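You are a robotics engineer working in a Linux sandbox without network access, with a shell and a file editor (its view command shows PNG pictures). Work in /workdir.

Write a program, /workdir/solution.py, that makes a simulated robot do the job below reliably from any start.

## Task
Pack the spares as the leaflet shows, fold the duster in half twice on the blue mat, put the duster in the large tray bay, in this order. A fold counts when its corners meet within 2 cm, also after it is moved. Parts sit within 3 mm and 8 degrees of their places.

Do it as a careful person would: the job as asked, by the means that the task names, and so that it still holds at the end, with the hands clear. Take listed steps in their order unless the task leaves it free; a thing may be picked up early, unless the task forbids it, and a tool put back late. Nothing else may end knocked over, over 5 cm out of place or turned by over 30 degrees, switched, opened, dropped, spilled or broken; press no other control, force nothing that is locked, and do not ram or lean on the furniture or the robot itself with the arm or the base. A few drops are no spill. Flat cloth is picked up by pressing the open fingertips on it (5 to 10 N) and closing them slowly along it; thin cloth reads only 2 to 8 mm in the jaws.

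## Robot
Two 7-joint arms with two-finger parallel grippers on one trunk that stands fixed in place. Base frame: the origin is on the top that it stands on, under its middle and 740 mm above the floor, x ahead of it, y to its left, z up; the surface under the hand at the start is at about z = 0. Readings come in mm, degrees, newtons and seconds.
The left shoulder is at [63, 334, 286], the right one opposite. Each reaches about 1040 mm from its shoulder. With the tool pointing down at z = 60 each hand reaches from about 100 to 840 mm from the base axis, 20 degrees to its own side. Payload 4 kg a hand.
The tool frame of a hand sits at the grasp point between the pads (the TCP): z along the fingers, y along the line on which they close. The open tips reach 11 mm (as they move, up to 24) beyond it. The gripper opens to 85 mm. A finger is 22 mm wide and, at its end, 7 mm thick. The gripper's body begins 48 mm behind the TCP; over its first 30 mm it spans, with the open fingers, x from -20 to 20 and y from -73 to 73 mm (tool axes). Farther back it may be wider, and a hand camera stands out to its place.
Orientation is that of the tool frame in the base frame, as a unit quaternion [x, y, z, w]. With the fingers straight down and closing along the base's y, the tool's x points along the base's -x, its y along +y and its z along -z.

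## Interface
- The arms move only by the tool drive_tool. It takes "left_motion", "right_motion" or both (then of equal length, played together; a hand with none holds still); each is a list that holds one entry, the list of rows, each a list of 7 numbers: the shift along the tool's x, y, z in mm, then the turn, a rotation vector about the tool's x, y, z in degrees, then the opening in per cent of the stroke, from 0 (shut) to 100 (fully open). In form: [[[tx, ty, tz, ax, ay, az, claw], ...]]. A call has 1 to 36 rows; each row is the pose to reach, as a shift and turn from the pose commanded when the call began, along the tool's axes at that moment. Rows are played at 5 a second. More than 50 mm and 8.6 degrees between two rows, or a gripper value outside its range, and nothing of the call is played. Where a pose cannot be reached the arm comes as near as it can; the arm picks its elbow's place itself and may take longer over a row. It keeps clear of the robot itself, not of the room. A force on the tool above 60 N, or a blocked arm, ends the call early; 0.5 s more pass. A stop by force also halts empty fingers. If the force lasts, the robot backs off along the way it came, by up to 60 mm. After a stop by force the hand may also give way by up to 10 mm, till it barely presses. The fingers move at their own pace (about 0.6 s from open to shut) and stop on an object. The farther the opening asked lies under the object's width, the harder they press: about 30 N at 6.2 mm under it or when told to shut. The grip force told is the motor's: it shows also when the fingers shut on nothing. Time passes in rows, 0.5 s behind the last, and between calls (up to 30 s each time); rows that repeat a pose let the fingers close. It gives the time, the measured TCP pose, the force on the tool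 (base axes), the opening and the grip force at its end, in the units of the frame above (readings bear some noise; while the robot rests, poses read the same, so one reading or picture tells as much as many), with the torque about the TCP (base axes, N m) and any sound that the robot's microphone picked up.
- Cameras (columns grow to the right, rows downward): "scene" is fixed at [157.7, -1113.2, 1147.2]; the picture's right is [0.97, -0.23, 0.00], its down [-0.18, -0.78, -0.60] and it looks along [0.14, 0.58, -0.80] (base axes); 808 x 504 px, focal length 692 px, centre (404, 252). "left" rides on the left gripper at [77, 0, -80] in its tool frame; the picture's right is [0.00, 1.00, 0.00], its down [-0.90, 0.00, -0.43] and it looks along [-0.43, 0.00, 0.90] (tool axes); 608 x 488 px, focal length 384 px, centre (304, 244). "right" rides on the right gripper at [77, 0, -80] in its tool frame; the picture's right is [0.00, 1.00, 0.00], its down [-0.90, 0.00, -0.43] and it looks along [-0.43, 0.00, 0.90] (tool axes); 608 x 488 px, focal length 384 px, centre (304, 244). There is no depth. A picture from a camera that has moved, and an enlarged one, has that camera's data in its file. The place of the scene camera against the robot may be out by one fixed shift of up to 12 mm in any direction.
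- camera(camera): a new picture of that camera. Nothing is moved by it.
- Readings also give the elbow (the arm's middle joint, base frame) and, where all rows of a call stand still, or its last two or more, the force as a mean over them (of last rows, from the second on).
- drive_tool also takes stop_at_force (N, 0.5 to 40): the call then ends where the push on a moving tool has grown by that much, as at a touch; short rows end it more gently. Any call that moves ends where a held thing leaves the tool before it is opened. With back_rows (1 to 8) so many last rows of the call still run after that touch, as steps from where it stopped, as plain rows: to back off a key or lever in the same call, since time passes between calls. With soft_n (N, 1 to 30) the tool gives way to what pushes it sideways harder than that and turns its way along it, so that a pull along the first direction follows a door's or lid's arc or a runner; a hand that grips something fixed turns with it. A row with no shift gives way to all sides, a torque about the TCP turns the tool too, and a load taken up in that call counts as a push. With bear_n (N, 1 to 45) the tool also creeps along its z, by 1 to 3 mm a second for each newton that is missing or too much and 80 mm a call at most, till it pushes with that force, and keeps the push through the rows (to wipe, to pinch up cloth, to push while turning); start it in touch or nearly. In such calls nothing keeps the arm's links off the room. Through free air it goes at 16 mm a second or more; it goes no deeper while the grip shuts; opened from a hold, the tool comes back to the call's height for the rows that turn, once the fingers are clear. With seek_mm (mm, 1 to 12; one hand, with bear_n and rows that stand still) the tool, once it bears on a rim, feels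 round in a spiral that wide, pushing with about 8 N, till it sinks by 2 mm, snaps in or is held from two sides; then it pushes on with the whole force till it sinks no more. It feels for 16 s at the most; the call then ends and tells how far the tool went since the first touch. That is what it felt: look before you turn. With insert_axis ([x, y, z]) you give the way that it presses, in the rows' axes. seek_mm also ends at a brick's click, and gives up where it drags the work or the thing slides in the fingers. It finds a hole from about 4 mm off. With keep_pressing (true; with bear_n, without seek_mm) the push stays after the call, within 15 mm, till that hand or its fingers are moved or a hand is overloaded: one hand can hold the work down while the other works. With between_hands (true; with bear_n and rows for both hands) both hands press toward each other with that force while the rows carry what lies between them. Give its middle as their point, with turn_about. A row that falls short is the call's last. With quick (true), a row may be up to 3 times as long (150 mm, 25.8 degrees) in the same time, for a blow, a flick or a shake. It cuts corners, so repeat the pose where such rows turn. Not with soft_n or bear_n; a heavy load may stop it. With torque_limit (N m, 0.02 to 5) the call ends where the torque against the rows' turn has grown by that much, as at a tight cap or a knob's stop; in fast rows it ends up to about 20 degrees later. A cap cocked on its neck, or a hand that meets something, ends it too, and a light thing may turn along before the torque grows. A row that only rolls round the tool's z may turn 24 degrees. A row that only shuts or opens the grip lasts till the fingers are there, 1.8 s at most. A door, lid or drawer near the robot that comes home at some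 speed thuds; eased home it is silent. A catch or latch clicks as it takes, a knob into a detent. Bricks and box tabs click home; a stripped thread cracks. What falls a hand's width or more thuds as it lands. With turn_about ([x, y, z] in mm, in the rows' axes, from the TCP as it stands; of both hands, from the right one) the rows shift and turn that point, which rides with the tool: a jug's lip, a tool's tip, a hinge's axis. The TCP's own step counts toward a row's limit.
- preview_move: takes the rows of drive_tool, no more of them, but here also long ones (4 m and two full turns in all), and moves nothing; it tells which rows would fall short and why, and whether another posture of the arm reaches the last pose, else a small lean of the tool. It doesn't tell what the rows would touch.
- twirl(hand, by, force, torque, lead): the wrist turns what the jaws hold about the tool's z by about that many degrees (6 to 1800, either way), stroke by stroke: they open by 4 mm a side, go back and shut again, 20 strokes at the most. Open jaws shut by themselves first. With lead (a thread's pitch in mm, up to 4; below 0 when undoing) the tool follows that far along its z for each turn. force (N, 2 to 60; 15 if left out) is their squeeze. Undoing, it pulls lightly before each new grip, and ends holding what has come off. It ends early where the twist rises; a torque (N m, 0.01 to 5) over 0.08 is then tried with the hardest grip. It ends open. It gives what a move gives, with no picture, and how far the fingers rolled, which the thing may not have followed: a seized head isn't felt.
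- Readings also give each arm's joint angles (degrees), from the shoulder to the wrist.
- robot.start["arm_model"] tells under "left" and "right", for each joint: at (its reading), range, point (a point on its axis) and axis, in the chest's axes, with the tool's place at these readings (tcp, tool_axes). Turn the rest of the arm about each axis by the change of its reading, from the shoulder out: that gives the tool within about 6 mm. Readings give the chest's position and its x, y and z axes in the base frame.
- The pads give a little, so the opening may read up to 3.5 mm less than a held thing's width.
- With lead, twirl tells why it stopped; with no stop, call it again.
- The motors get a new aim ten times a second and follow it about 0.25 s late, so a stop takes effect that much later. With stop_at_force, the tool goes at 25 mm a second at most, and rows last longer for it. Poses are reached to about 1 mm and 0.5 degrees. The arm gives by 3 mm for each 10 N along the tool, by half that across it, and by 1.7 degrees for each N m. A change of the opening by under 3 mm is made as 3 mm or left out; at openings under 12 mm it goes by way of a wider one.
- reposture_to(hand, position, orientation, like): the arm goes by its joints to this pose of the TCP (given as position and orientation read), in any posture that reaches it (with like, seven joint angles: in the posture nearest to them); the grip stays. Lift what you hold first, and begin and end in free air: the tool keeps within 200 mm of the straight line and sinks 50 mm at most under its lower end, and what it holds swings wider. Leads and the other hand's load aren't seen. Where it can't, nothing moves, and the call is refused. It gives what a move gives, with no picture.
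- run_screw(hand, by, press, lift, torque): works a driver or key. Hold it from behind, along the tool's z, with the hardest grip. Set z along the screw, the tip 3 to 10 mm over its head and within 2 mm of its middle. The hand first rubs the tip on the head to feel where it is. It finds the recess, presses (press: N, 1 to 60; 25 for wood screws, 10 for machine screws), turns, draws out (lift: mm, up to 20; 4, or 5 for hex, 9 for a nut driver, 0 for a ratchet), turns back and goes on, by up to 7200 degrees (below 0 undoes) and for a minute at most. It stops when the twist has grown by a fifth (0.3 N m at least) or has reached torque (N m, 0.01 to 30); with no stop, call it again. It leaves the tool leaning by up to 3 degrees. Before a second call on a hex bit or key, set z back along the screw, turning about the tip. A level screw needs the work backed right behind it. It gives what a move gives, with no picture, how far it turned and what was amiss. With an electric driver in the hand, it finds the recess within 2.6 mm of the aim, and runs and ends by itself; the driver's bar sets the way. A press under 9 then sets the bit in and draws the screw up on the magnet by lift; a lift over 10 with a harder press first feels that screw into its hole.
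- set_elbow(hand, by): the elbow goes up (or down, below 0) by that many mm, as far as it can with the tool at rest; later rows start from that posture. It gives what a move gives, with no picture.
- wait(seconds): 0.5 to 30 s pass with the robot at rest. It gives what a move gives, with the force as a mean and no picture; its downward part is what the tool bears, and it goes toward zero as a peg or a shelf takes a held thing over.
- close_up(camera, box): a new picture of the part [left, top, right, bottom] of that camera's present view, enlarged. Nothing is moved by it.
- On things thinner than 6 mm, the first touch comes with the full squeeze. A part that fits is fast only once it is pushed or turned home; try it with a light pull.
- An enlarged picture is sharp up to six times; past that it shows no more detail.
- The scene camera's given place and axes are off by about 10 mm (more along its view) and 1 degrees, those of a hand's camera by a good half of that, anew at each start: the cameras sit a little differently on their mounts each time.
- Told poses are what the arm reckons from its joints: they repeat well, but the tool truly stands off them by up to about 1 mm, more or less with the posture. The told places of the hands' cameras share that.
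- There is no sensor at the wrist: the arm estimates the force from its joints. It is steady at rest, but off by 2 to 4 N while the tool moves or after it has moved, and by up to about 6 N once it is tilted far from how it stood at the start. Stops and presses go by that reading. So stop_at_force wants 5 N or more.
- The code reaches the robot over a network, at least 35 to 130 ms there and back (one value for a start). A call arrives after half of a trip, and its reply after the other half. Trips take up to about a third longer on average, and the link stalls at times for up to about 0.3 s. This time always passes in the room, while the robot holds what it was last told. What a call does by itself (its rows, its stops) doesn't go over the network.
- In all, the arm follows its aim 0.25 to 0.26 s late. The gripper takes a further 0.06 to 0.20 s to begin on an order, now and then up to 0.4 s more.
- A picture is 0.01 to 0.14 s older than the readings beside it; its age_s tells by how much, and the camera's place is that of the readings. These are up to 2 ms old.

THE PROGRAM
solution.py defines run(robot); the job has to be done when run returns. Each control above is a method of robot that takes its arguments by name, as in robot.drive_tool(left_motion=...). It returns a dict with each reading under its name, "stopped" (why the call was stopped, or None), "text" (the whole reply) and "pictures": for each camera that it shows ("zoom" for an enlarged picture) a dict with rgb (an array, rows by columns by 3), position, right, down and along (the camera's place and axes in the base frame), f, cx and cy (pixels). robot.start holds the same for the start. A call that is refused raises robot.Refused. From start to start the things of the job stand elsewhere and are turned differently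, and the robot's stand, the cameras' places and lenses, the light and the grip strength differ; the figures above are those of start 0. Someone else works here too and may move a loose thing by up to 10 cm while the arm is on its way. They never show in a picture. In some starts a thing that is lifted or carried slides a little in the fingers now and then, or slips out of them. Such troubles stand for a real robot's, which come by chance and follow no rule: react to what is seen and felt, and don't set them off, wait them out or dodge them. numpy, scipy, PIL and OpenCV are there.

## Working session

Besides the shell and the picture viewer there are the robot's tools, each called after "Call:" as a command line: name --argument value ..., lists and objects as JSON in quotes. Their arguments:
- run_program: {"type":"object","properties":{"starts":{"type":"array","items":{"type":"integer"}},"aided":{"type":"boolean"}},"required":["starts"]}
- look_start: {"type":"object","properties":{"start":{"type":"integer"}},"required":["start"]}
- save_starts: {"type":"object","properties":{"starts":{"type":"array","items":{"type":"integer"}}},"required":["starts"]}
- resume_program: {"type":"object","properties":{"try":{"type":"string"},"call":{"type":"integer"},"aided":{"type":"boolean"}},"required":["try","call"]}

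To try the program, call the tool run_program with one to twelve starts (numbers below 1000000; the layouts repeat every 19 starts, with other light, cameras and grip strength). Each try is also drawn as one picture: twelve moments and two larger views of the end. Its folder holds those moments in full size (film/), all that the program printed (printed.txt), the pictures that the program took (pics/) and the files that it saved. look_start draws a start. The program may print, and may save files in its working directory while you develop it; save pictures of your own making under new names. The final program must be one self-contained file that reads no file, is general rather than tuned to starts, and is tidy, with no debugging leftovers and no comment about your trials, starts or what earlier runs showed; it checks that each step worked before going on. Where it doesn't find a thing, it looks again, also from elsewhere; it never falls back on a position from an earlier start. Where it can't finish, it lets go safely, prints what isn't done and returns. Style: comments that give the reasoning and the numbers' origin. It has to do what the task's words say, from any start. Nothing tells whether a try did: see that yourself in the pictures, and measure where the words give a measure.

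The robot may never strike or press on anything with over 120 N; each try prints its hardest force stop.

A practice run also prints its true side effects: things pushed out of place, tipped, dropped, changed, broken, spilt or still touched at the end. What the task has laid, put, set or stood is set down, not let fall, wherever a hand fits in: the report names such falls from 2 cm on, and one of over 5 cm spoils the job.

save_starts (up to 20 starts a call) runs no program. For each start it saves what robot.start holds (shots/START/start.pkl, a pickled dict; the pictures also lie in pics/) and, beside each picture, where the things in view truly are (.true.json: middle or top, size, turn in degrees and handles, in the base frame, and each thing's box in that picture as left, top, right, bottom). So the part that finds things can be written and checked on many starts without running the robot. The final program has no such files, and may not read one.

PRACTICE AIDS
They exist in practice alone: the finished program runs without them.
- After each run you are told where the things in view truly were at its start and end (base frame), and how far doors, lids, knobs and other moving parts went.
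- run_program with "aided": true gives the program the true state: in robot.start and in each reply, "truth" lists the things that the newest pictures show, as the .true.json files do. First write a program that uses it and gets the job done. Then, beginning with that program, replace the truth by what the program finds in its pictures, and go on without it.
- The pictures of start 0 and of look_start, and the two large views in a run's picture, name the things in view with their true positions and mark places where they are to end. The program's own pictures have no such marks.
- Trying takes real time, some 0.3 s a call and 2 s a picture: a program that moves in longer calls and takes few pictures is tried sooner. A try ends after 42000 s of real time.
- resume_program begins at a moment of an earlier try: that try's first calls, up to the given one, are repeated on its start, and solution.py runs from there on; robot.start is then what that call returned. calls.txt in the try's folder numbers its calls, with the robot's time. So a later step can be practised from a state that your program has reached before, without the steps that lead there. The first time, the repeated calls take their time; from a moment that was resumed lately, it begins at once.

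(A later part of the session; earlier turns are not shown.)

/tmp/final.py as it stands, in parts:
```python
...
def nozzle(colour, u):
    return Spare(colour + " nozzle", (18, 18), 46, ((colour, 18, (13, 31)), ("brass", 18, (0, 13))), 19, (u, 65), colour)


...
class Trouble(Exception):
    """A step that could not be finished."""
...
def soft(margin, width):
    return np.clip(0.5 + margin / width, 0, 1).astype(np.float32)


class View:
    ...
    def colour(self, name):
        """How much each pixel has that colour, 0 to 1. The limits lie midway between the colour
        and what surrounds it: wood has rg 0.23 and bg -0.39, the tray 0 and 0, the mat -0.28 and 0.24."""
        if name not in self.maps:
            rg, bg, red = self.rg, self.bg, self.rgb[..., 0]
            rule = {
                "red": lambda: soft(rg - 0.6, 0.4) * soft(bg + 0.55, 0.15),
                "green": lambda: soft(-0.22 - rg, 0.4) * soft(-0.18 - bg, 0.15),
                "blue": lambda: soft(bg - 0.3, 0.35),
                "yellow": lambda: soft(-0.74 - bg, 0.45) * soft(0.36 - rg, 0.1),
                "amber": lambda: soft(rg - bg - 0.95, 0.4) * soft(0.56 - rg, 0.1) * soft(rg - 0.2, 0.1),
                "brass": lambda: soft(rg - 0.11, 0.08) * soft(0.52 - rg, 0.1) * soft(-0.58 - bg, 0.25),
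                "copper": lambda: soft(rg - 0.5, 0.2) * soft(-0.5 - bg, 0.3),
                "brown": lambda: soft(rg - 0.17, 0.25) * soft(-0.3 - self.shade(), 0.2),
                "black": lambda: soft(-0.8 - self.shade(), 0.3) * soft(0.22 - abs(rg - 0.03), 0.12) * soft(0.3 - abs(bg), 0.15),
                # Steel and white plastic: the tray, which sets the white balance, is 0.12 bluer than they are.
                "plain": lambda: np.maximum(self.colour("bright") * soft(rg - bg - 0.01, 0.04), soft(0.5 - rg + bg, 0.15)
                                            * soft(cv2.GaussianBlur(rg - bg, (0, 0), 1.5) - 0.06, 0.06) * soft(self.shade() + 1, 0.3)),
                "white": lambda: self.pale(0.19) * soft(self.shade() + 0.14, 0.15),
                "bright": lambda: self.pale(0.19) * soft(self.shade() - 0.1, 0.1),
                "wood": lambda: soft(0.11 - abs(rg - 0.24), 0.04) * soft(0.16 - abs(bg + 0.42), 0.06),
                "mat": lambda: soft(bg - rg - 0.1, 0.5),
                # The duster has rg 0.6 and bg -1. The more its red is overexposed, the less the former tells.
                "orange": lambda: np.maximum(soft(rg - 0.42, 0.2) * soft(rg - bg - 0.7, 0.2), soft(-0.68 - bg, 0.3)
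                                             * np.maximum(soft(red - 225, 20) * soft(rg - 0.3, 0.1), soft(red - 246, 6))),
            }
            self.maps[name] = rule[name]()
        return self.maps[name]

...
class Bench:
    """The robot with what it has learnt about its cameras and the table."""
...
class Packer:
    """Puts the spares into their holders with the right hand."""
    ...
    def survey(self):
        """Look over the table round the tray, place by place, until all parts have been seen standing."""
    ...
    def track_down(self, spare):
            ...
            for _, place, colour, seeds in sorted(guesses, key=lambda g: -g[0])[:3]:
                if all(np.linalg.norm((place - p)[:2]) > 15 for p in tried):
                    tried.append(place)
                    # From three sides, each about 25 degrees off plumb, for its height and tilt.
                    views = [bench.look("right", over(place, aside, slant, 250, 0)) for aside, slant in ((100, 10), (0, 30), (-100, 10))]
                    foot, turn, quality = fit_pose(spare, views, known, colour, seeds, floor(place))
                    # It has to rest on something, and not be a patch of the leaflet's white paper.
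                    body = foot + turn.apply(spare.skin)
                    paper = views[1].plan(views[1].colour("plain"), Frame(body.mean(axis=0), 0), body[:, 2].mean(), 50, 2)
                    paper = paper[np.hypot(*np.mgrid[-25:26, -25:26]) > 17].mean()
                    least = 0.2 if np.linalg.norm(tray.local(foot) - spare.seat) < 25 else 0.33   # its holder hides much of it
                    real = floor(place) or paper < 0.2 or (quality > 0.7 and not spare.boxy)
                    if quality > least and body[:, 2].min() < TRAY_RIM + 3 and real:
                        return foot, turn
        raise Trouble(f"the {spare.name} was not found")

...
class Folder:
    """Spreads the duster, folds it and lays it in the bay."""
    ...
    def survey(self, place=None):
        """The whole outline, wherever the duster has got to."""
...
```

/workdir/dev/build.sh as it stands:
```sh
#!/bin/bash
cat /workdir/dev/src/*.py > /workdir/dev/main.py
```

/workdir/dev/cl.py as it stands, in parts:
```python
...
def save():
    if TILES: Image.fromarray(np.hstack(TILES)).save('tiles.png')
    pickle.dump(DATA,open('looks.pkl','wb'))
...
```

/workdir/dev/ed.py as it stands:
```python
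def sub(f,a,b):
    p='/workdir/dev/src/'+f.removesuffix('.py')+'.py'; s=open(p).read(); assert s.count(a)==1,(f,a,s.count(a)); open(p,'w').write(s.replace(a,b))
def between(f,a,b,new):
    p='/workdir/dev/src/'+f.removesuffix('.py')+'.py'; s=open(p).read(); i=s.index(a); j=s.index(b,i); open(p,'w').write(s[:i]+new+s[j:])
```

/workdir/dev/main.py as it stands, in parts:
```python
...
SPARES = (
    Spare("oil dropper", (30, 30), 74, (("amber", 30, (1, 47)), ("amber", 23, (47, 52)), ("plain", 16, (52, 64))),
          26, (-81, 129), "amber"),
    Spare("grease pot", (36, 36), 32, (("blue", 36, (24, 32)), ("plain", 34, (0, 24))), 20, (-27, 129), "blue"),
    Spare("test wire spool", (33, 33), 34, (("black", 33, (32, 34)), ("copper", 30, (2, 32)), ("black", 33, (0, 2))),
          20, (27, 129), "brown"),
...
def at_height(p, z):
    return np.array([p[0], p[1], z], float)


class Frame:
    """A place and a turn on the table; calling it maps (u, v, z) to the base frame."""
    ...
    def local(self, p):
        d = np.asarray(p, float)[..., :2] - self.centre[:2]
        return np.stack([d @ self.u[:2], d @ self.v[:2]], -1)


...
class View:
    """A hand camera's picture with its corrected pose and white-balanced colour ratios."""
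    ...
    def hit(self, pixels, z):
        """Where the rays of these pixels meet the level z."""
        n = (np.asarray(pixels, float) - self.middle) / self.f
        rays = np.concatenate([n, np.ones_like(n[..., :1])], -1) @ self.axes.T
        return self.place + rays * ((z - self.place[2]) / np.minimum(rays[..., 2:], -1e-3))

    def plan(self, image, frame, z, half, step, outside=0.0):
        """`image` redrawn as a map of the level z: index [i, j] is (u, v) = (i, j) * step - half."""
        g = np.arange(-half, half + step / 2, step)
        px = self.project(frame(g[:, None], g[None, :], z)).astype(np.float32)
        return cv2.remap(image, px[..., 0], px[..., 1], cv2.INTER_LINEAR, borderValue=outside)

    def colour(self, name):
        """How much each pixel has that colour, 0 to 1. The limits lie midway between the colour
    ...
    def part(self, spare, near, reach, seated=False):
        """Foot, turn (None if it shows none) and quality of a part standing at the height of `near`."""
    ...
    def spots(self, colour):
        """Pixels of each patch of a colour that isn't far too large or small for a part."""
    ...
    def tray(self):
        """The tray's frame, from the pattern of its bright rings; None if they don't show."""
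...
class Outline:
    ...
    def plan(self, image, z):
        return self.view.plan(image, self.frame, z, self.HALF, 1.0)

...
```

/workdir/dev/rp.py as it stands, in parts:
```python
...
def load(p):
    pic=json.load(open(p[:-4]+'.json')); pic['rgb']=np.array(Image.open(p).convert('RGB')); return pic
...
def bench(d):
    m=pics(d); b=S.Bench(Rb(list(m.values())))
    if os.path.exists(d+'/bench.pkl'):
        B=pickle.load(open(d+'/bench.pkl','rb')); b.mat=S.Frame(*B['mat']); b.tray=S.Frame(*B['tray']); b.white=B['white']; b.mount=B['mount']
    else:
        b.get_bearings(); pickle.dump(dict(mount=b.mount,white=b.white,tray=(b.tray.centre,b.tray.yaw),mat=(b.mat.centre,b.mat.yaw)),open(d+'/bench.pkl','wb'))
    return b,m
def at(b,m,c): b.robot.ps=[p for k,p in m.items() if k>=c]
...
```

```bash
cd /workdir && cat dev/src/d_bench.py dev/src/z_run.py; cat dev/rp.py dev/mo.py; ls runs/204_start122/pics runs/204_start92/pics | head -100
```

```text
# --------------------------------------------------------------------------- the bench

PARKED = {"left": Pose((220, 110, 330), 135), "right": Pose((420, -470, 330), 135)}
ELBOW_UP = {"left": [54, -5, 0, 107, 0, 78, -2], "right": [-21, 10, 0, 91, 0, 79, -21]}   # joints there, with the rolls at 0
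HOVER = 165.0   # TCP height from which what lies under the tool shows clear of the fingers and their load


class Bench:
    """The robot with what it has learnt about its cameras and the table."""

    def __init__(self, robot):
        self.robot, self.arms = robot, Arms(robot)
        self.mount = {hand: np.zeros(6) for hand in HANDS}
        self.white = {hand: np.ones(3) for hand in HANDS}
        self.tray = self.mat = None

    def look(self, hand, pose=None):
        arms = self.arms
        if pose is not None and not arms.go(**{hand: pose}) and np.linalg.norm(arms.aim[hand].place - pose.place) > 80:
            self.park(hand)   # the robot itself was in the way
            arms.go(**{hand: pose})
        picture = self.robot.camera(camera=hand)["pictures"][hand]
        return View(picture, self.mount[hand], self.white[hand])

    def park(self, hand):
        """Up and back toward the arm's own side, in one line: a stretched arm can't go straight up.
        Work near its foot can wind the upper arm round, which would cost it reach; that is undone here."""
        arms, pose = self.arms, PARKED[hand]
        if np.linalg.norm(arms.aim[hand].place - pose.place) > 5:
            arms.go(**{hand: pose})
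        for rise in (0, 30, 60, 90):   # the robot doesn't find a way to every place
            if abs(np.subtract(arms.now[hand + "_joint angles"], ELBOW_UP[hand])).max() > 35:
                arms.reposture(hand, pose.shifted(rise * UP), ELBOW_UP[hand])

    def unwind(self):
        """Park the left arm if its elbow is swinging out toward the wall, or its wrist has flipped over."""
        joints = self.arms.now["left_joint angles"]
        if joints[2] < -50 or abs(joints[4]) > 90:
            self.park("left")

    def find_tray(self):
        """Look over the right arm's part of the table until the tray shows."""
        for x, y in ((400, -430), (480, -300), (420, -600), (300, -560), (560, -460)):
            tray = self.look("right", Pose((x, y, 330), 135)).tray()
            if tray is not None:
                self.tray = tray
                return
        raise Trouble("the tray was not found")

    def rings(self, view, reach, spares=RINGED):
        """Sightings of those empty holders that lie clear of the picture's edge and the fingers."""
        found = []
        for spare in spares:
            x, y = view.project(self.tray(*spare.seat, RING_TOP / 2))
            if 35 < x < 573 and 35 < y < (255 if abs(x - 304) < 150 else 300):
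                centre, quality = view.holder(spare, self.tray, reach)
                if quality > 0.4:
                    found.append((view, spare, view.project(centre)))
        return found

    def learn_tray(self):
        """Find the tray. Its grey floor tells the right camera's colour cast, its rings the true mount."""
        self.find_tray()
        # Near and far, turned and shifted: only so do a mount's shift and its twist come apart.
        views = [self.look("right", Pose(self.tray(u, v, z), self.tray.yaw + yaw)) for u, v, z, yaw in
                 ((-30, 30, 300, 180), (-20, 90, 170, 180), (-30, 70, 160, 265), (40, 110, 290, 265), (-30, 110, 170, 90))]
        floor = np.concatenate([view.plan(view.rgb, Frame(self.tray(u, -10), 0), TRAY_FLOOR, 16, 2).reshape(-1, 3)
                                for view in views for u in (-55, 55)])
        grey = np.median(floor[floor.min(axis=1) > 75], axis=0)   # not the fingers, nor outside the picture
        self.white["right"] = grey / grey[1]
        for view in views:
            view.set_white(self.white["right"])
        for reach in (20, 5):
            seen = [s for view in views for s in self.rings(view, reach)]
            if len(seen) < 10:
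                return False
            self.mount["right"], self.tray, miss = fit_mount(
                views, lambda tray: [view.project(tray(*spare.seat, (TRAY_FLOOR + RING_TOP) / 2)) - px for view, spare, px in seen],
                self.tray, self.mount["right"])
        log("calibrated right", self.mount["right"], len(seen), miss, self.tray.centre, self.tray.yaw)
        return miss < 0.6

    def learn_mat(self):
        """Find the mat, with its u toward the tray. Its blue and its edges calibrate the left camera."""
        for x, y in ((130, -110), (300, -100), (200, 50), (250, -220)):
            view = self.look("left", Pose.looking((x, y, 0), 480, 135))
            if (mat := view.mat()) is not None:
                break
        else:
            return False
        toward = bearing(self.tray.centre - mat.centre)
        self.mat = mat = Frame(mat.centre, toward + wrap(mat.yaw - toward, 90))
        blue = np.median(view.rgb[view.colour("mat") > 0.9], axis=0)
        self.white["left"] = blue / blue[1] / np.exp((-0.31, 0, 0.26))   # the mat's own colour under white light
        views = [self.look("left", Pose.looking(mat(u, v), distance, mat.yaw + yaw, slant)) for u, v, distance, yaw, slant in
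                 ((-40, 40, 480, 180, 0), (-110, 150, 240, 180, 25), (-70, 90, 330, 100, 20), (90, 110, 250, 180, 5), (20, 90, 400, 260, 10))]
        for reach in (25, 6):
            seen = [(view, k, view.mat_edge(Frame(self.mat.centre, self.mat.yaw + k), reach)) for view in views for k in (0, 90, 180, 270)]
            if sum(len(px) for _, _, px in seen) < 60:
                return False
            self.mount["left"], self.mat, miss = fit_mount(
                views, lambda mat: [(Frame(mat.centre, mat.yaw + k).local(view.hit(px, MAT_TOP))[:, 0] - MAT_HALF)
                                    * view.f / view.place[2] for view, k, px in seen], self.mat, self.mount["left"])
        log("calibrated left", self.mount["left"], sum(len(px) for _, _, px in seen), miss, self.mat.centre, self.mat.yaw, show=True)
        return miss < 0.6

    def get_bearings(self):
        self.arms.jaws(left=0, right=0)   # shut fingers hide least of the picture
        self.park("left")
        if not any(self.learn_tray() for _ in range(3)):
            raise Trouble("the right camera could not be calibrated on the tray's rings")
        self.park("right")
        if not any(self.learn_mat() for _ in range(3)):
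            raise Trouble("the blue mat was not found")
        self.park("left")


# --------------------------------------------------------------------------- the job

def log(*words, show=False, snap=0, once=0):
    pass


def fold_and_stow(bench, packer):
    """Begin again from the open duster until it lies in the bay with its corners together. How the lower
    layers come to lie can't be corrected once they are stacked."""
    folder, mishaps = Folder(bench), 0
    while mishaps < 4:
        try:
            if folder.fold():
                packer.pack_all()   # also finds the tray anew
                if folder.stow() and folder.lies_in_bay():
                    return
            print(f"The attempt at the duster has failed at {bench.arms.now['time_s']:.0f} s.")
        except (Trouble, bench.robot.Refused, cv2.error, ValueError) as trouble:   # the last two: an outline too odd to be fitted
            print(f"An attempt at the duster broke off: {trouble}.")
            mishaps += 1
            clear_hands(bench)
        log(" REDO", round(bench.arms.now["time_s"]))
        if folder.late():
            break
    raise Trouble("it does not lie in the bay with its corners together")


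def clear_hands(bench):
    """Set down whatever a hand still holds, and take both out of the way."""
    arms = bench.arms
    for hand in HANDS:
        if arms.gripping(hand):
            arms.touch(hand, max(arms.aim[hand].place[2] - 30, 1), 6)
            arms.jaws(3, **{hand: min(arms.width(hand) + 20, STROKE)})
        arms.lift(HOVER, hand)
    for hand in HANDS:
        bench.park(hand)


def run(robot):
    bench = Bench(robot)
    packer = Packer(bench)
    undone = "the spares are not packed, and the duster is not folded or put away"
    try:
        bench.get_bearings()
        packer.survey()
        packer.pack_all()
        undone = "the duster is not folded and put away"
        fold_and_stow(bench, packer)
        undone = "the spares are not all in place"
        if wrong := packer.misplaced():
            raise Trouble(f"the {wrong[0].name} has left its holder")
        print("Done: the spares are packed, and the folded duster lies in the bay.")
    except (Trouble, robot.Refused) as trouble:
        print(f"Not done: {undone} ({trouble}).")
    clear_hands(bench)
import sys,os; sys.path.insert(0,'/workdir/dev'); os.chdir('/tmp')
import numpy as np,pickle,json
from PIL import Image
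import main as S
from clip import pics
from scipy.spatial.transform import Rotation as R
np.set_printoptions(precision=1,suppress=True,linewidth=170)
S.log=lambda *w,**k: print(*[round(float(x),2) if isinstance(x,(float,np.floating)) else x for x in w])
st=pickle.load(open('/workdir/shots/0/start.pkl','rb'))
def load(p):
    pic=json.load(open(p[:-4]+'.json')); pic['rgb']=np.array(Image.open(p).convert('RGB')); return pic
class Rb:
    class Refused(Exception): pass
    def __init__(s,ps): s.start={k:v for k,v in st.items() if k!='truth'}; s.n=dict(s.start); s.ps=ps
    def drive_tool(s,**k):
        for h in S.HANDS:
            if h+'_motion' in k:
                r=np.array(k[h+'_motion'][0])[-1]
                q=R.from_quat(s.n[h+'_orientation']); s.n[h+'_position']=list(np.array(s.n[h+'_position'])+q.apply(r[:3])); s.n[h+'_orientation']=list((q*R.from_rotvec(r[3:6],degrees=True)).as_quat())
                s.n[h+'_gripper_width']=max(r[6]*.85,3); s.n[h+'_grip_force']=30
        s.n['stopped']=None
        return dict(s.n)
    def reposture_to(s,**k): raise s.Refused()
    def preview_move(s,**k): return dict(text='ok')
    def camera(s,camera):
        p=s.ps.pop(0); assert camera in p,(camera,p)
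        return dict(pictures={camera:load(p)})
def bench(d):
    m=pics(d); b=S.Bench(Rb(list(m.values())))
    if os.path.exists(d+'/bench.pkl'):
        B=pickle.load(open(d+'/bench.pkl','rb')); b.mat=S.Frame(*B['mat']); b.tray=S.Frame(*B['tray']); b.white=B['white']; b.mount=B['mount']
    else:
        b.get_bearings(); pickle.dump(dict(mount=b.mount,white=b.white,tray=(b.tray.centre,b.tray.yaw),mat=(b.mat.centre,b.mat.yaw)),open(d+'/bench.pkl','wb'))
    return b,m
def at(b,m,c): b.robot.ps=[p for k,p in m.items() if k>=c]
if __name__=='__main__':
    d='/workdir/runs/'+sys.argv[1]; b,m=bench(d)
    if len(sys.argv)>2:
        print(sys.argv[1],end=': ')
        for c,p in list(m.items())[-int(sys.argv[2]):]:
            j=json.load(open(p[:-4]+'.json')); q=np.array(j['position']); print(f"{c}@{b.tray.local(q)[0]:.0f},{b.tray.local(q)[1]:.0f},{q[2]:.0f}",end=' ')
        print()
import sys; sys.path.insert(0,'/workdir/dev')
from clip import *
T=[]
for a in sys.argv[2:]:
    s,cs=a.split(':'); m=pics('/workdir/runs/'+sys.argv[1]+'_start'+s)
    for c in cs.split(','):
        im=np.array(Image.open(m[int(c)]).convert('RGB'))[40:340,154:454].copy(); cv2.putText(im,f'{s}:{c}',(2,14),0,.5,(255,0,255),2); T.append(im)
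while len(T)%5: T.append(T[0]*0)
Image.fromarray(np.vstack([np.hstack(T[i:i+5]) for i in range(0,len(T),5)])).save('/workdir/tmp/m.png')
runs/204_start122/pics:
000_left.json
000_left.png
000_right.json
000_right.png
000_scene.json
000_scene.png
005_right.json
005_right.png
008_right.json
008_right.png
010_right.json
010_right.png
013_right.json
013_right.png
015_right.json
015_right.png
018_right.json
018_right.png
022_left.json
022_left.png
024_left.json
024_left.png
026_left.json
026_left.png
029_left.json
029_left.png
031_left.json
031_left.png
034_left.json
034_left.png
038_right.json
038_right.png
040_right.json
040_right.png
043_right.json
043_right.png
046_right.json
046_right.png
049_right.json
049_right.png
051_right.json
051_right.png
054_right.json
054_right.png
056_right.json
056_right.png
058_right.json
058_right.png
061_right.json
061_right.png
063_right.json
063_right.png
066_right.json
066_right.png
068_right.json
068_right.png
070_right.json
070_right.png
073_right.json
073_right.png
075_right.json
075_right.png
078_right.json
078_right.png

runs/204_start92/pics:
000_left.json
000_left.png
000_right.json
000_right.png
000_scene.json
000_scene.png
005_right.json
005_right.png
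008_right.json
008_right.png
010_right.json
010_right.png
013_right.json
013_right.png
015_right.json
015_right.png
018_right.json
018_right.png
022_left.json
022_left.png
024_left.json
024_left.png
026_left.json
026_left.png
029_left.json
029_left.png
031_left.json
031_left.png
034_left.json
034_left.png
038_right.json
038_right.png
040_right.json
```

```bash
cd /workdir && cat > /tmp/v1.py <<'E'
import sys; sys.path.insert(0,'/workdir/dev')
from rp import *
import cv2
d='/workdir/runs/204_start122'; b,m=bench(d)
print(b.white)
v=S.View(load(m[38]),b.mount['right'],b.white['right'])
v2=S.View(load(m[61]),b.mount['right'],b.white['right'])
def g(x): return np.dstack([np.uint8(255*x)]*3)
Image.fromarray(np.vstack([np.hstack([np.uint8(w.rgb),g(w.colour('amber')),g(w.colour('wood'))]) for w in (v,v2)])).save('/workdir/tmp/a.png')
sp=S.SPARES[0]
for c in (38,40,43,46,49,51):
    w=S.View(load(m[c]),b.mount['right'],b.white['right'])
    for px in w.spots('amber'):
        p=S.at_height(w.hit(px.mean(axis=0),24),0)
        if np.any(abs(b.tray.local(p))>S.TRAY_HALF):
            f=w.part(sp,p,8); print(c,f[0],round(f[2],2),len(px), w.plan(w.colour("wood"), S.Frame(f[0], 0), 0, sp.radius + 22, 2).mean())
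E
python3 /tmp/v1.py; python3 dev/rp.py 204_start92 200 | cut -c1-1500; ls runs/204_start122; grep -i dropper runs/204_start122/*.txt | tail -3
```

```text
{'left': array([1., 1., 1.]), 'right': array([1., 1., 1.], dtype=float32)}
204_start92: 4@126,14,410 6@46,28,380 8@58,88,249 10@-20,146,240 12@51,184,370 14@-29,33,249 17@-366,54,480 19@-373,48,481 21@-339,158,217 23@-388,-14,310 25@-220,114,249 27@-299,167,393 30@243,21,396 32@-6,132,245 34@317,175,244 36@316,175,203 45@-7,132,244 47@-6,132,244 49@-40,3,338 51@-62,112,265 53@19,12,236 55@-38,-78,246 57@-13,11,244 59@-14,10,244 61@-15,10,207 68@-21,3,193 78@-8,132,245 80@-8,132,245 82@-6,130,245 84@49,129,245 86@300,-142,246 88@299,-142,180 93@32,0,186 100@49,129,245 102@103,129,245 104@239,29,246 106@240,27,181 113@88,2,186 121@102,129,245 123@157,130,245 125@276,-45,246 127@275,-49,180 134@143,1,186 138@158,130,244 140@158,130,244 142@137,99,338 144@89,217,264 146@170,216,234 148@88,181,265 150@138,290,243 163@156,129,246 165@156,129,245 167@121,215,340 169@-82,102,266 171@-1,2,236 173@-53,-86,240 175@-9,161,266 177@71,61,237 179@-5,-35,262 181@90,155,267 183@171,56,237 185@89,-44,265 187@244,18,396 189@112,216,266 191@193,197,237 193@113,98,266 195@131,215,266 197@213,122,236 199@131,24,266 201@121,156,266 203@202,57,237 205@119,-43,265 207@150,57,244 209@150,57,244 211@77,-22,244 213@70,-26,184 216@158,129,245 218@157,131,245 220@136,55,338 222@-78,216,266 224@5,216,236 226@-77,154,266 228@-47,-46,252 230@17,-157,235 232@-49,-267,253 234@116,148,266 236@198,48,236 238@117,-53,265 240@246,21,396 242@129,216,267 244@210,127,236 246@128,27,266 248@55,1,395 250@-87,216,266 252@-5,186,237 254@-87,86,265 256@-8,168,265 258@73,67,236 260@-3,-30,262 262
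bench.pkl
calls.txt
film
film.png
joints.txt
log.txt
pics
printed.txt
solution.py
runs/204_start122/log.txt:[44]   in seat oil dropper [-11.9   3.3] None 0.04
runs/204_start122/log.txt:[56]   FOUND oil dropper [280.7  81.1] -0.4 axis [ 0. -1. 10.] 0.27
runs/204_start122/printed.txt:Not done: the spares are not packed, and the duster is not folded or put away (the oil dropper was not found).Traceback (most recent call last):
  File "/tmp/v1.py", line 7, in <module>
    v2=S.View(load(m[61]),b.mount['right'],b.white['right'])
                   ~^^^^
KeyError: 61
```

View /workdir/tmp/a.png

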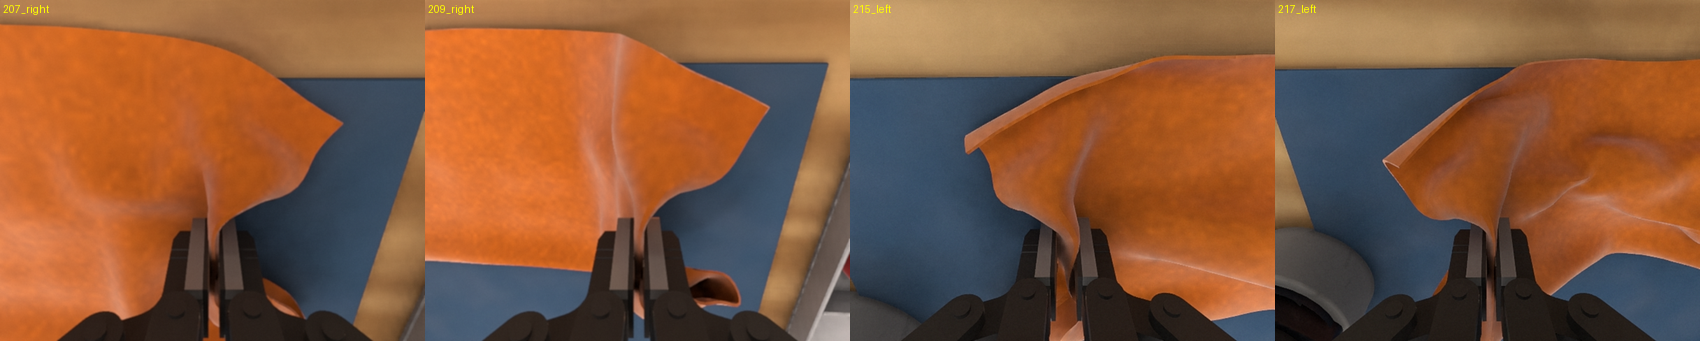

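```bash
cd /workdir && cat > /tmp/v1.py <<'E'
import sys; sys.path.insert(0,'/workdir/dev')
from rp import *
import cv2
d='/workdir/runs/204_start122'; b,m=bench(d)
ks=[k for k in m if k>=29]; print(ks)
V=lambda c:S.View(load(m[c]),b.mount['right'],b.white['right'])
def g(x): return np.dstack([np.uint8(255*x)]*3)
rows=[np.hstack([np.uint8(w.rgb),g(w.colour('amber')),g(w.colour('wood'))])[:340] for w in (V(ks[0]),V(ks[-7]))]
sp=S.SPARES[0]
for c in ks[:6]:
    w=V(c)
    for px in w.spots('amber'):
        p=S.at_height(w.hit(px.mean(axis=0),24),0)
        if np.any(abs(b.tray.local(p))>S.TRAY_HALF):
            f=w.part(sp,p,8); print(c,b.tray.local(f[0]),round(f[2],2),len(px), w.plan(w.colour("wood"), S.Frame(f[0], 0), 0, sp.radius + 22, 2).mean())
d='/workdir/runs/204_start92'; b,m=bench(d)
rows.append(np.hstack([np.uint8(V(c).rgb) for c in (146,150,167)])[:340])
Image.fromarray(np.vstack(rows)).save('/workdir/tmp/a2.png')
E
python3 /tmp/v1.py
```

```text
[30, 32, 34, 36, 38, 40, 42, 44, 46, 48, 50, 52, 54, 56, 58, 60, 62]
32 [ 172.1 -115.4] 0.1 73 0.6441955
32 [-243.5   48.9] 0.33 832 0.026088245
34 [279.3  67.7] 0.16 151 0.3635831
36 [ 175.9 -105.7] 0.0 90 0.44227087
38 [286.4  83.9] 0.18 116 0.42434338
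38 [ 175.  -114.5] 0.11 80 0.6200449
40 [ 161.4 -108.2] 0.09 127 0.4162074
40 [-258.3   55.6] 0.26 1802 0.06573718
40 [-312.2  108.2] 0.48 533 0.13708775
40 [-312.   -21.6] 0.43 482 0.053511117
40 [-282.1   60.2] 0.21 52 0.07867106
40 [-328.4   18.2] 0.0 254 0.098565795
40 [-316.2   73.2] 0.21 165 0.14509232
```

View /workdir/tmp/a2.png

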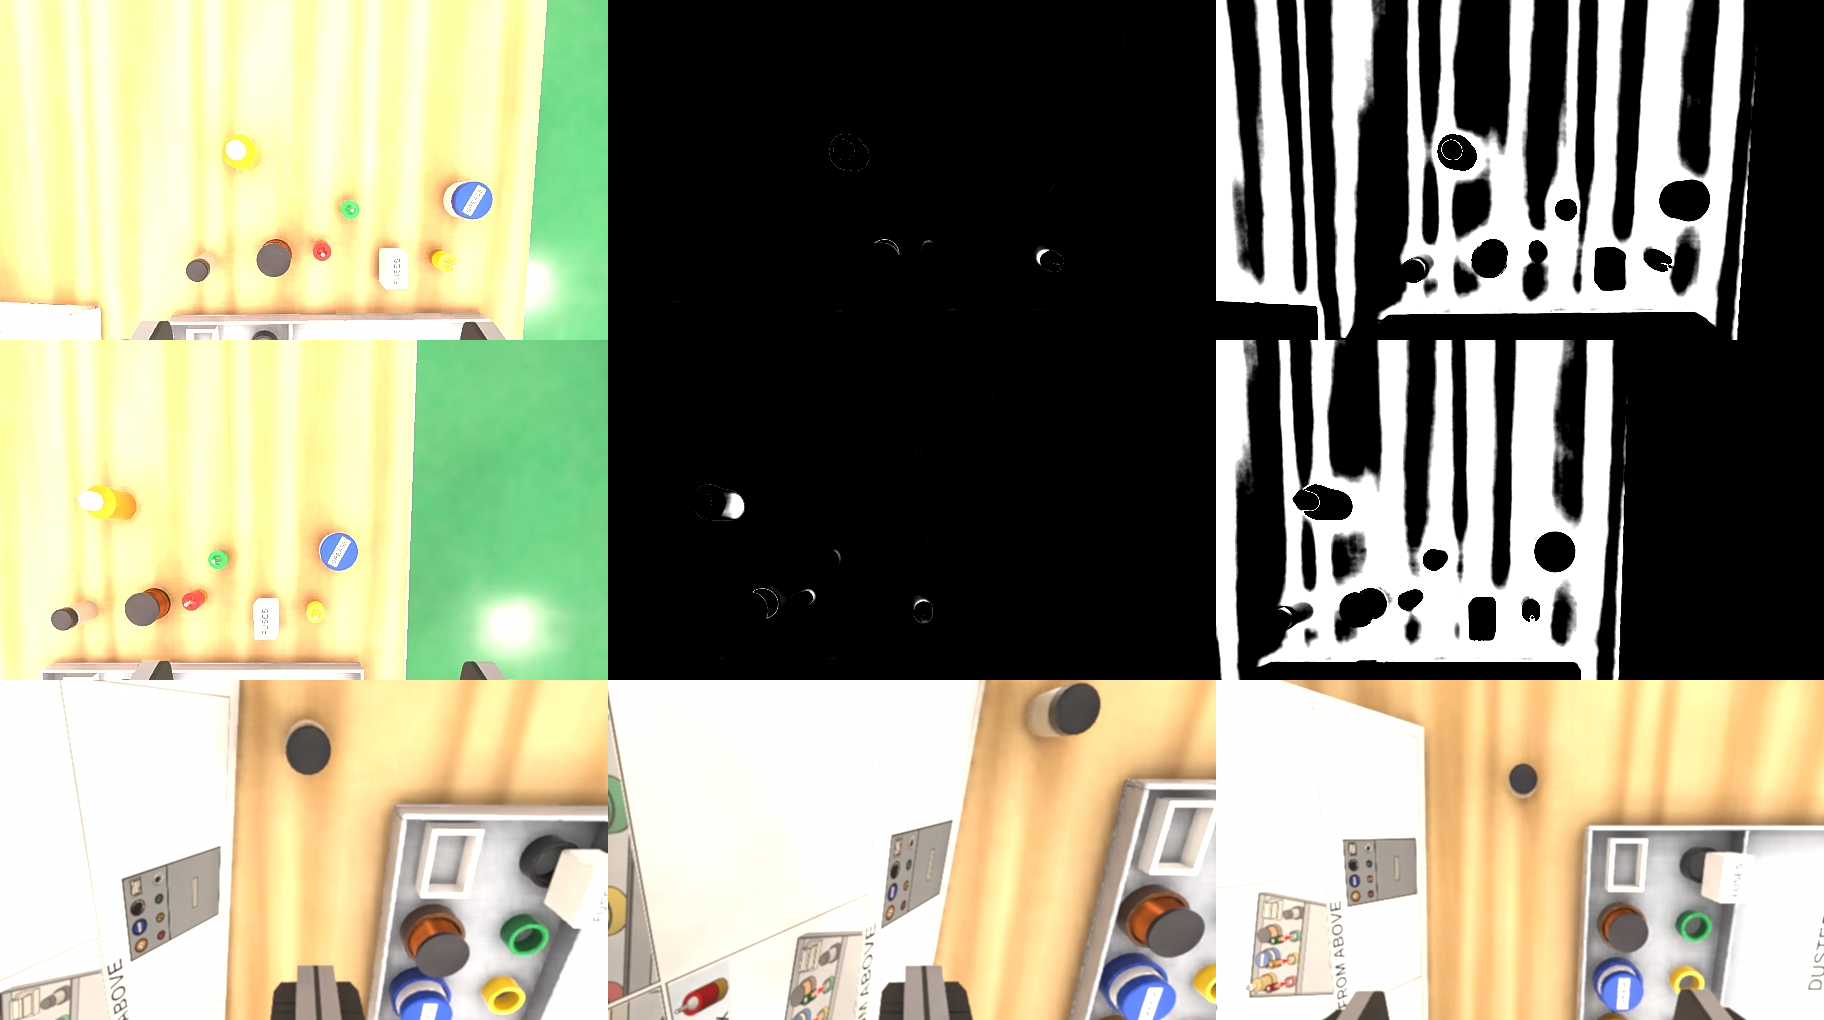

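```bash
cd /workdir && python3 - <<'E'
import sys; sys.path.insert(0,'dev')
from ed import *
sub('b_see','''                "amber": lambda: soft(rg - bg - 0.95, 0.4) * soft(0.56 - rg, 0.1) * soft(rg - 0.2, 0.1),''',
'''                # With its red overexposed amber looks yellow; the size then tells the dropper from the nozzle.
                "amber": lambda: soft(rg - bg - 0.95, 0.4) * soft(0.56 - rg, 0.1) * np.maximum(soft(rg - 0.2, 0.1), soft(red - 248, 6)),''')
sub('b_see','''                "white": lambda:''','''                "paper": lambda: np.maximum(self.colour("plain"), soft(self.rgb.min(axis=2) - 240, 10)),
                "white": lambda:''')
sub('e_pack','''views[1].plan(views[1].colour("plain"), Frame(body''','''views[1].plan(views[1].colour("paper"), Frame(body''')
E
bash dev/build.sh; cat > /tmp/v2.py <<'E'
import sys; sys.path.insert(0,'/workdir/dev')
from rp import *
b,m=bench('/workdir/runs/204_start122'); at(b,m,30); p=S.Packer(b); p.survey()
sp=S.SPARES[0]; print(b.tray.local(p.loose[sp][0]))
for c in (30,32,34,36,38,52,54,56):
    w=S.View(load(m[c]),b.mount['right'],b.white['right']); f=w.part(sp,p.loose[sp][0],10); print(c,b.tray.local(f[0]),round(f[2],2))
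b,m=bench('/workdir/runs/204_start92'); at(b,m,30); p=S.Packer(b); p.survey()
w=S.View(load(m[146]),b.mount['right'],b.white['right'])
print(w.plan(w.colour('paper'),S.Frame(b.tray(63,290),0),16,50,2)[np.hypot(*np.mgrid[-25:26,-25:26])>17].mean())
E
python3 /tmp/v2.py & (grep -n "late\b\|late(\|PATIENCE" dev/src/*.py; sed -n '/def play/,/return/p' dev/src/c_move.py; cat dev/final.py); wait
```

```text
dev/src/b_see.py:137:            score = cv2.matchTemplate(window, kernel, cv2.TM_CCORR)
dev/src/b_see.py:229:            maps.append(cv2.dilate(cv2.filter2D(plan, -1, on / on.sum() - off / off.sum()), np.ones((3, 3))))
dev/src/g_fold.py:19:PATIENCE = 7200.0                # seconds after which the duster is not begun again
dev/src/g_fold.py:33:    def late(self):
dev/src/g_fold.py:35:        return self.arms.now["time_s"] > PATIENCE
dev/src/g_fold.py:345:            if (quad := self.lies_flat(outline, 25 if self.late() else min(8 + 0.7 * rounds, 14))) is not None:
dev/src/g_fold.py:659:            if not passes(even, "the first fold is askew") and not self.late():
dev/src/g_fold.py:665:                return self.match_page(quad, hem) and self.evenly_stacked("left", hem(-50, -10, MAT_TOP), hem, 13) or self.late()
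dev/src/z_run.py:25:        if folder.late():
    def play(self, rows, **options):
        """Drive through {hand: [Pose, ...]}. True if every row was played and reached."""
        for first in range(0, len(next(iter(rows.values()))), 36):
            chunk = {hand: poses[first:first + 36] for hand, poses in rows.items()}
            self.now = self.robot.drive_tool(**self.motions(chunk), **options)
            done = not self.now["stopped"]
            for hand, poses in chunk.items():
                self.aim[hand] = poses[-1]
                there = self.measured(hand)
                off = np.linalg.norm(there.place - poses[-1].place)
                twist = np.degrees((there.turn.inv() * poses[-1].turn).magnitude())
                loaded = np.linalg.norm(self.force(hand)) > 5
                # After a stop or a press the robot's aim is only roughly known, and a loaded arm gives:
                # take the reading for it, and once more when the hand is next in free air.
                if self.now["stopped"] or "bear_n" in options or off > 8 or twist > 3:
                    self.aim[hand] = there
                    self.unsure.add(hand)
                    done = done and ("bear_n" in options or (off < 15 and twist < 5))
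                elif not loaded and (hand in self.unsure or off > 2.5 or twist > 1):
                    self.aim[hand] = there
                    self.unsure.discard(hand)
            if not done:
                return False
"""final.py [patience]: solution.py = the program without its practice log"""
import ast, re, subprocess, sys
subprocess.run(["bash", "/workdir/dev/build.sh"])
src = open("/workdir/dev/main.py").read()
lines = src.split("\n")
drop = set()
is_log = lambda n: isinstance(n, ast.Expr) and isinstance(n.value, ast.Call) and getattr(n.value.func, "id", "") == "log"
for node in ast.walk(ast.parse(src)):
    if is_log(node):
        assert lines[node.lineno - 1].strip().startswith("log("), node.lineno
        drop |= set(range(node.lineno, node.end_lineno + 1))
    if isinstance(node, ast.FunctionDef) and node.name == "log":
        drop |= set(range(node.lineno, node.end_lineno + 3))
    if isinstance(node, ast.If) and all(map(is_log, node.body)):
        assert not node.orelse
        print("sole body:", lines[node.lineno - 1].strip())
        drop |= set(range(node.lineno, node.end_lineno + 1))
out = "\n".join(l for i, l in enumerate(lines, 1) if i not in drop)
if len(sys.argv) > 2:
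    out = re.sub(r"PATIENCE = \d+\.0", f"PATIENCE = {sys.argv[2]}.0", out)
compile(out, "solution.py", "exec")
open(sys.argv[1], "w").write(out)
print(len(out.split("\n")), "lines; longest", max(map(len, out.split("\n"))))
survey {'oil dr': [644.0, -577.0], 'grease': [455.0, -697.0], 'green ': [532.0, -611.0], 'yellow': [430.0, -638.0], 'red no': [523.0, -562.0], 'test w': [552.0, -526.0], 'spare ': [598.0, -470.0], 'fuse p': [448.0, -584.0]}
[280.4  82.9]
30 [280.4  82.9] 0.57
32 [280.4  82.9] 0.0
34 [281.2  82. ] 0.71
36 [280.8  82.3] 0.58
38 [279.7  84. ] 0.71
52 [278.7  82.8] 0.83
54 [280.1  82. ] 0.82
56 [281.1  81.8] 0.81
survey {'oil dr': [649.0, -448.0], 'grease': [406.0, -673.0], 'test w': [491.0, -501.0], 'fuse p': [482.0, -567.0], 'spare ': [611.0, -355.0], 'green ': [507.0, -629.0], 'yellow': [402.0, -602.0], 'red no': [538.0, -579.0]}
0.6993678
```

```bash
cd /workdir && python3 - <<'E'
import sys; sys.path.insert(0,'dev')
from ed import *
sub('b_see','''soft(rg - bg - 0.95, 0.4) * soft(0.56 - rg, 0.1) * np.maximum(soft(rg - 0.2, 0.1), soft(red - 248, 6)),''',
'''soft(0.56 - rg, 0.1) * np.maximum(soft(rg - bg - 0.95, 0.4) * soft(rg - 0.2, 0.1),
                                                                   soft(-0.85 - bg, 0.3) * soft(red - 248, 6)),''')
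E
bash dev/build.sh; (timeout 50 python3 /tmp/v2.py | sed -n 2,10p; timeout 60 python3 dev/fp.py | tail -25) & timeout 80 python3 dev/reg.py | tail -40 | cut -c1-200; wait
```

```text
[280.4  82.8]
30 [280.3  82.8] 0.64
32 [280.4  82.8] 0.0
34 [281.3  82.2] 0.76
36 [281.2  82.2] 0.59
38 [279.6  83.9] 0.71
52 [278.7  82.8] 0.82
54 [280.1  82. ] 0.83
56 [281.1  81.8] 0.82
135:259 yellow q 0.84 mid [ 352.1 -513.    13.6] true (351, -514, 13) axis [ 0.2 -1.   0. ] y [-1.  -0.2 -0.2] low 3.6
135:182 yellow q 0.85 mid [ 352.8 -513.2   13.1] true (351, -514, 13) axis [ 0.2 -1.   0. ] y [-0.9 -0.2 -0.4] low 3.7
135:209 yellow q 0.84 mid [ 352.2 -513.3   13.6] true (351, -514, 13) axis [ 0.2 -1.   0. ] y [-0.9 -0.2 -0.2] low 3.7
139:347 yellow q 0.62 mid [ 386.8 -454.7   27.5] true (386, -455, 27) axis [0.1 0.  1. ] y [-0.9  0.5  0.1] low 4.1
139:282 yellow q 0.90 mid [ 379.9 -556.8   14.9] true None axis [-1.  -0.   0.1] y [-0.1  0.9 -0.4] low 4.1
139:306 yellow q 0.82 mid [ 317.  -518.9   13.7] true None axis [0.1 1.  0. ] y [ 0.8 -0.1  0.5] low 4.2
139:324 yellow q 0.85 mid [ 318.2 -519.8   15.8] true None axis [0.1 1.  0.1] y [-0.9  0.1 -0.3] low 4.1
136:267 fuse q 0.82 mid [ 301.6 -518.4   20.1] true (302, -521, 20) axis [0. 0. 1.] y [ 1.  -0.2 -0. ] low 3.9
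136:205 fuse q 0.79 mid [ 302.2 -518.6   19.8] true (302, -521, 20) axis [ 0. -0. -1.] y [ 1. -0.  0.] low 3.8
136:232 fuse q 0.27 mid [ 415.1 -580.3   17.8] true None axis [ 0.1 -0.   1. ] y [ 0.3  1.  -0. ] low 0.3
136:143 fuse q 0.73 mid [ 471.8 -635.4   16.1] true None axis [ 0. -0. -1.] y [ 0.2  1.  -0. ] low 0.1
136:177 fuse q 0.30 mid [ 355.9 -709.    16.6] true None axis [ 0. -0. -1.] y [ 0.1 -1.   0. ] low 0.6
140:396 fuse q 0.99 mid [ 400.  -587.3   11.8] true (401, -592, 11) axis [0.2 1.  0. ] y [-0.  0.  1.] low 0.1
140:231 fuse q 0.99 mid [ 396.7 -581.8   11.8] true None axis [0.2 1.  0. ] y [-0. -0.  1.] low 0.0
140:317 fuse q 0.99 mid [ 401.2 -589.1   12. ] true None axis [0.2 1.  0. ] y [-0.1 -0.   1. ] low -0.0
140:159 fuse q 0.99 mid [ 393.7 -577.5   12.1] true None axis [0.2 1.  0. ] y [-0.1  0.   1. ] low 0.0
140:129 fuse q 0.80 mid [ 449.4 -533.7   12.2] true None axis [ 0.1  1.  -0. ] y [-0.1  0.   1. ] low 0.2
203_start131 56 ok []
203_start132 35 Trouble('rec test wire spool') []
203_start133 32 Trouble('rec grease pot') []
203_start134 28 Trouble('rec test wire spool') ['test 0.40>0.40 d1.2']
203_start135 45 Trouble('rec yellow nozzle') []
203_start136 42 Trouble('rec fuse pack') ['fuse 0.53>0.76 d0.0', 'fuse 0.48>0.78 d0.0', 'fuse 0.50>0.83 d0.0']
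203_start137 61 ok []
203_start138 29 Trouble('rec test wire spool') []
203_start139 34 Trouble('rec grease pot') []
203_start140 30 Trouble('rec fuse pack') []
203_start141 67 ok []
203_start142 54 ok []
190_start44 33 Trouble('the tray was not found') []
190_start48 68 Trouble('rec test wire spool') []
151 [(array([ 472.4, -636.3,    0. ]), np.float64(-55.47798758792622), 0.49119237065315247), (array([ 472.4, -636.3,    0. ]), np.float64(-55.48596545583557), 0.8315218091011047)]
213 [(array([ 302.1, -520. ,    4. ]), np.float64(45.24900091070251), 0.8447549939155579), (array([ 302.1, -520. ,    4. ]), np.float64(45.246085134605366), 0.8451810479164124)]
215 [(array([ 301.7, -520.2,    4. ]), np.float64(45.293404638303116), 0.4599878489971161), (array([ 301.8, -520.2,    4. ]), np.float64(45.28810822234022), 0.8087833523750305)]
```

```bash
cd /workdir && python3 dev/final.py dev/sol_final.py && cp dev/sol_final.py solution.py && timeout 60 python3 /tmp/t5.py 2>&1 | tail -5; cat >> solution.py <<E


# Practice only: ends the try within the real time that is left.
import time as _time
_T0 = $(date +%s)
if not 0 <= _time.time() - _T0 < 4000:
    _T0 = _time.time()
Folder.late = lambda self: _time.time() - _T0 > 2500
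_look = Bench.look


def _timed_look(self, hand, pose=None):
    if _time.time() - _T0 > 3600:
        raise Trouble("practice time is up")
    return _look(self, hand, pose)


Bench.look = _timed_look
E
python3 -c "import solution; print('ok')"; cp solution.py dev/sol_205.py
```

```text
sole body: if not self.holds(width):
2111 lines; longest 145
Not good enough: in the bay the corners are 19 mm apart, and the top one stands 15 mm high.
125 False True False
Not good enough: the second fold's corners are 23 mm off.
Not good enough: in the bay the corners are 19 mm apart, and the top one stands 17 mm high.
119 False True False
ok
```

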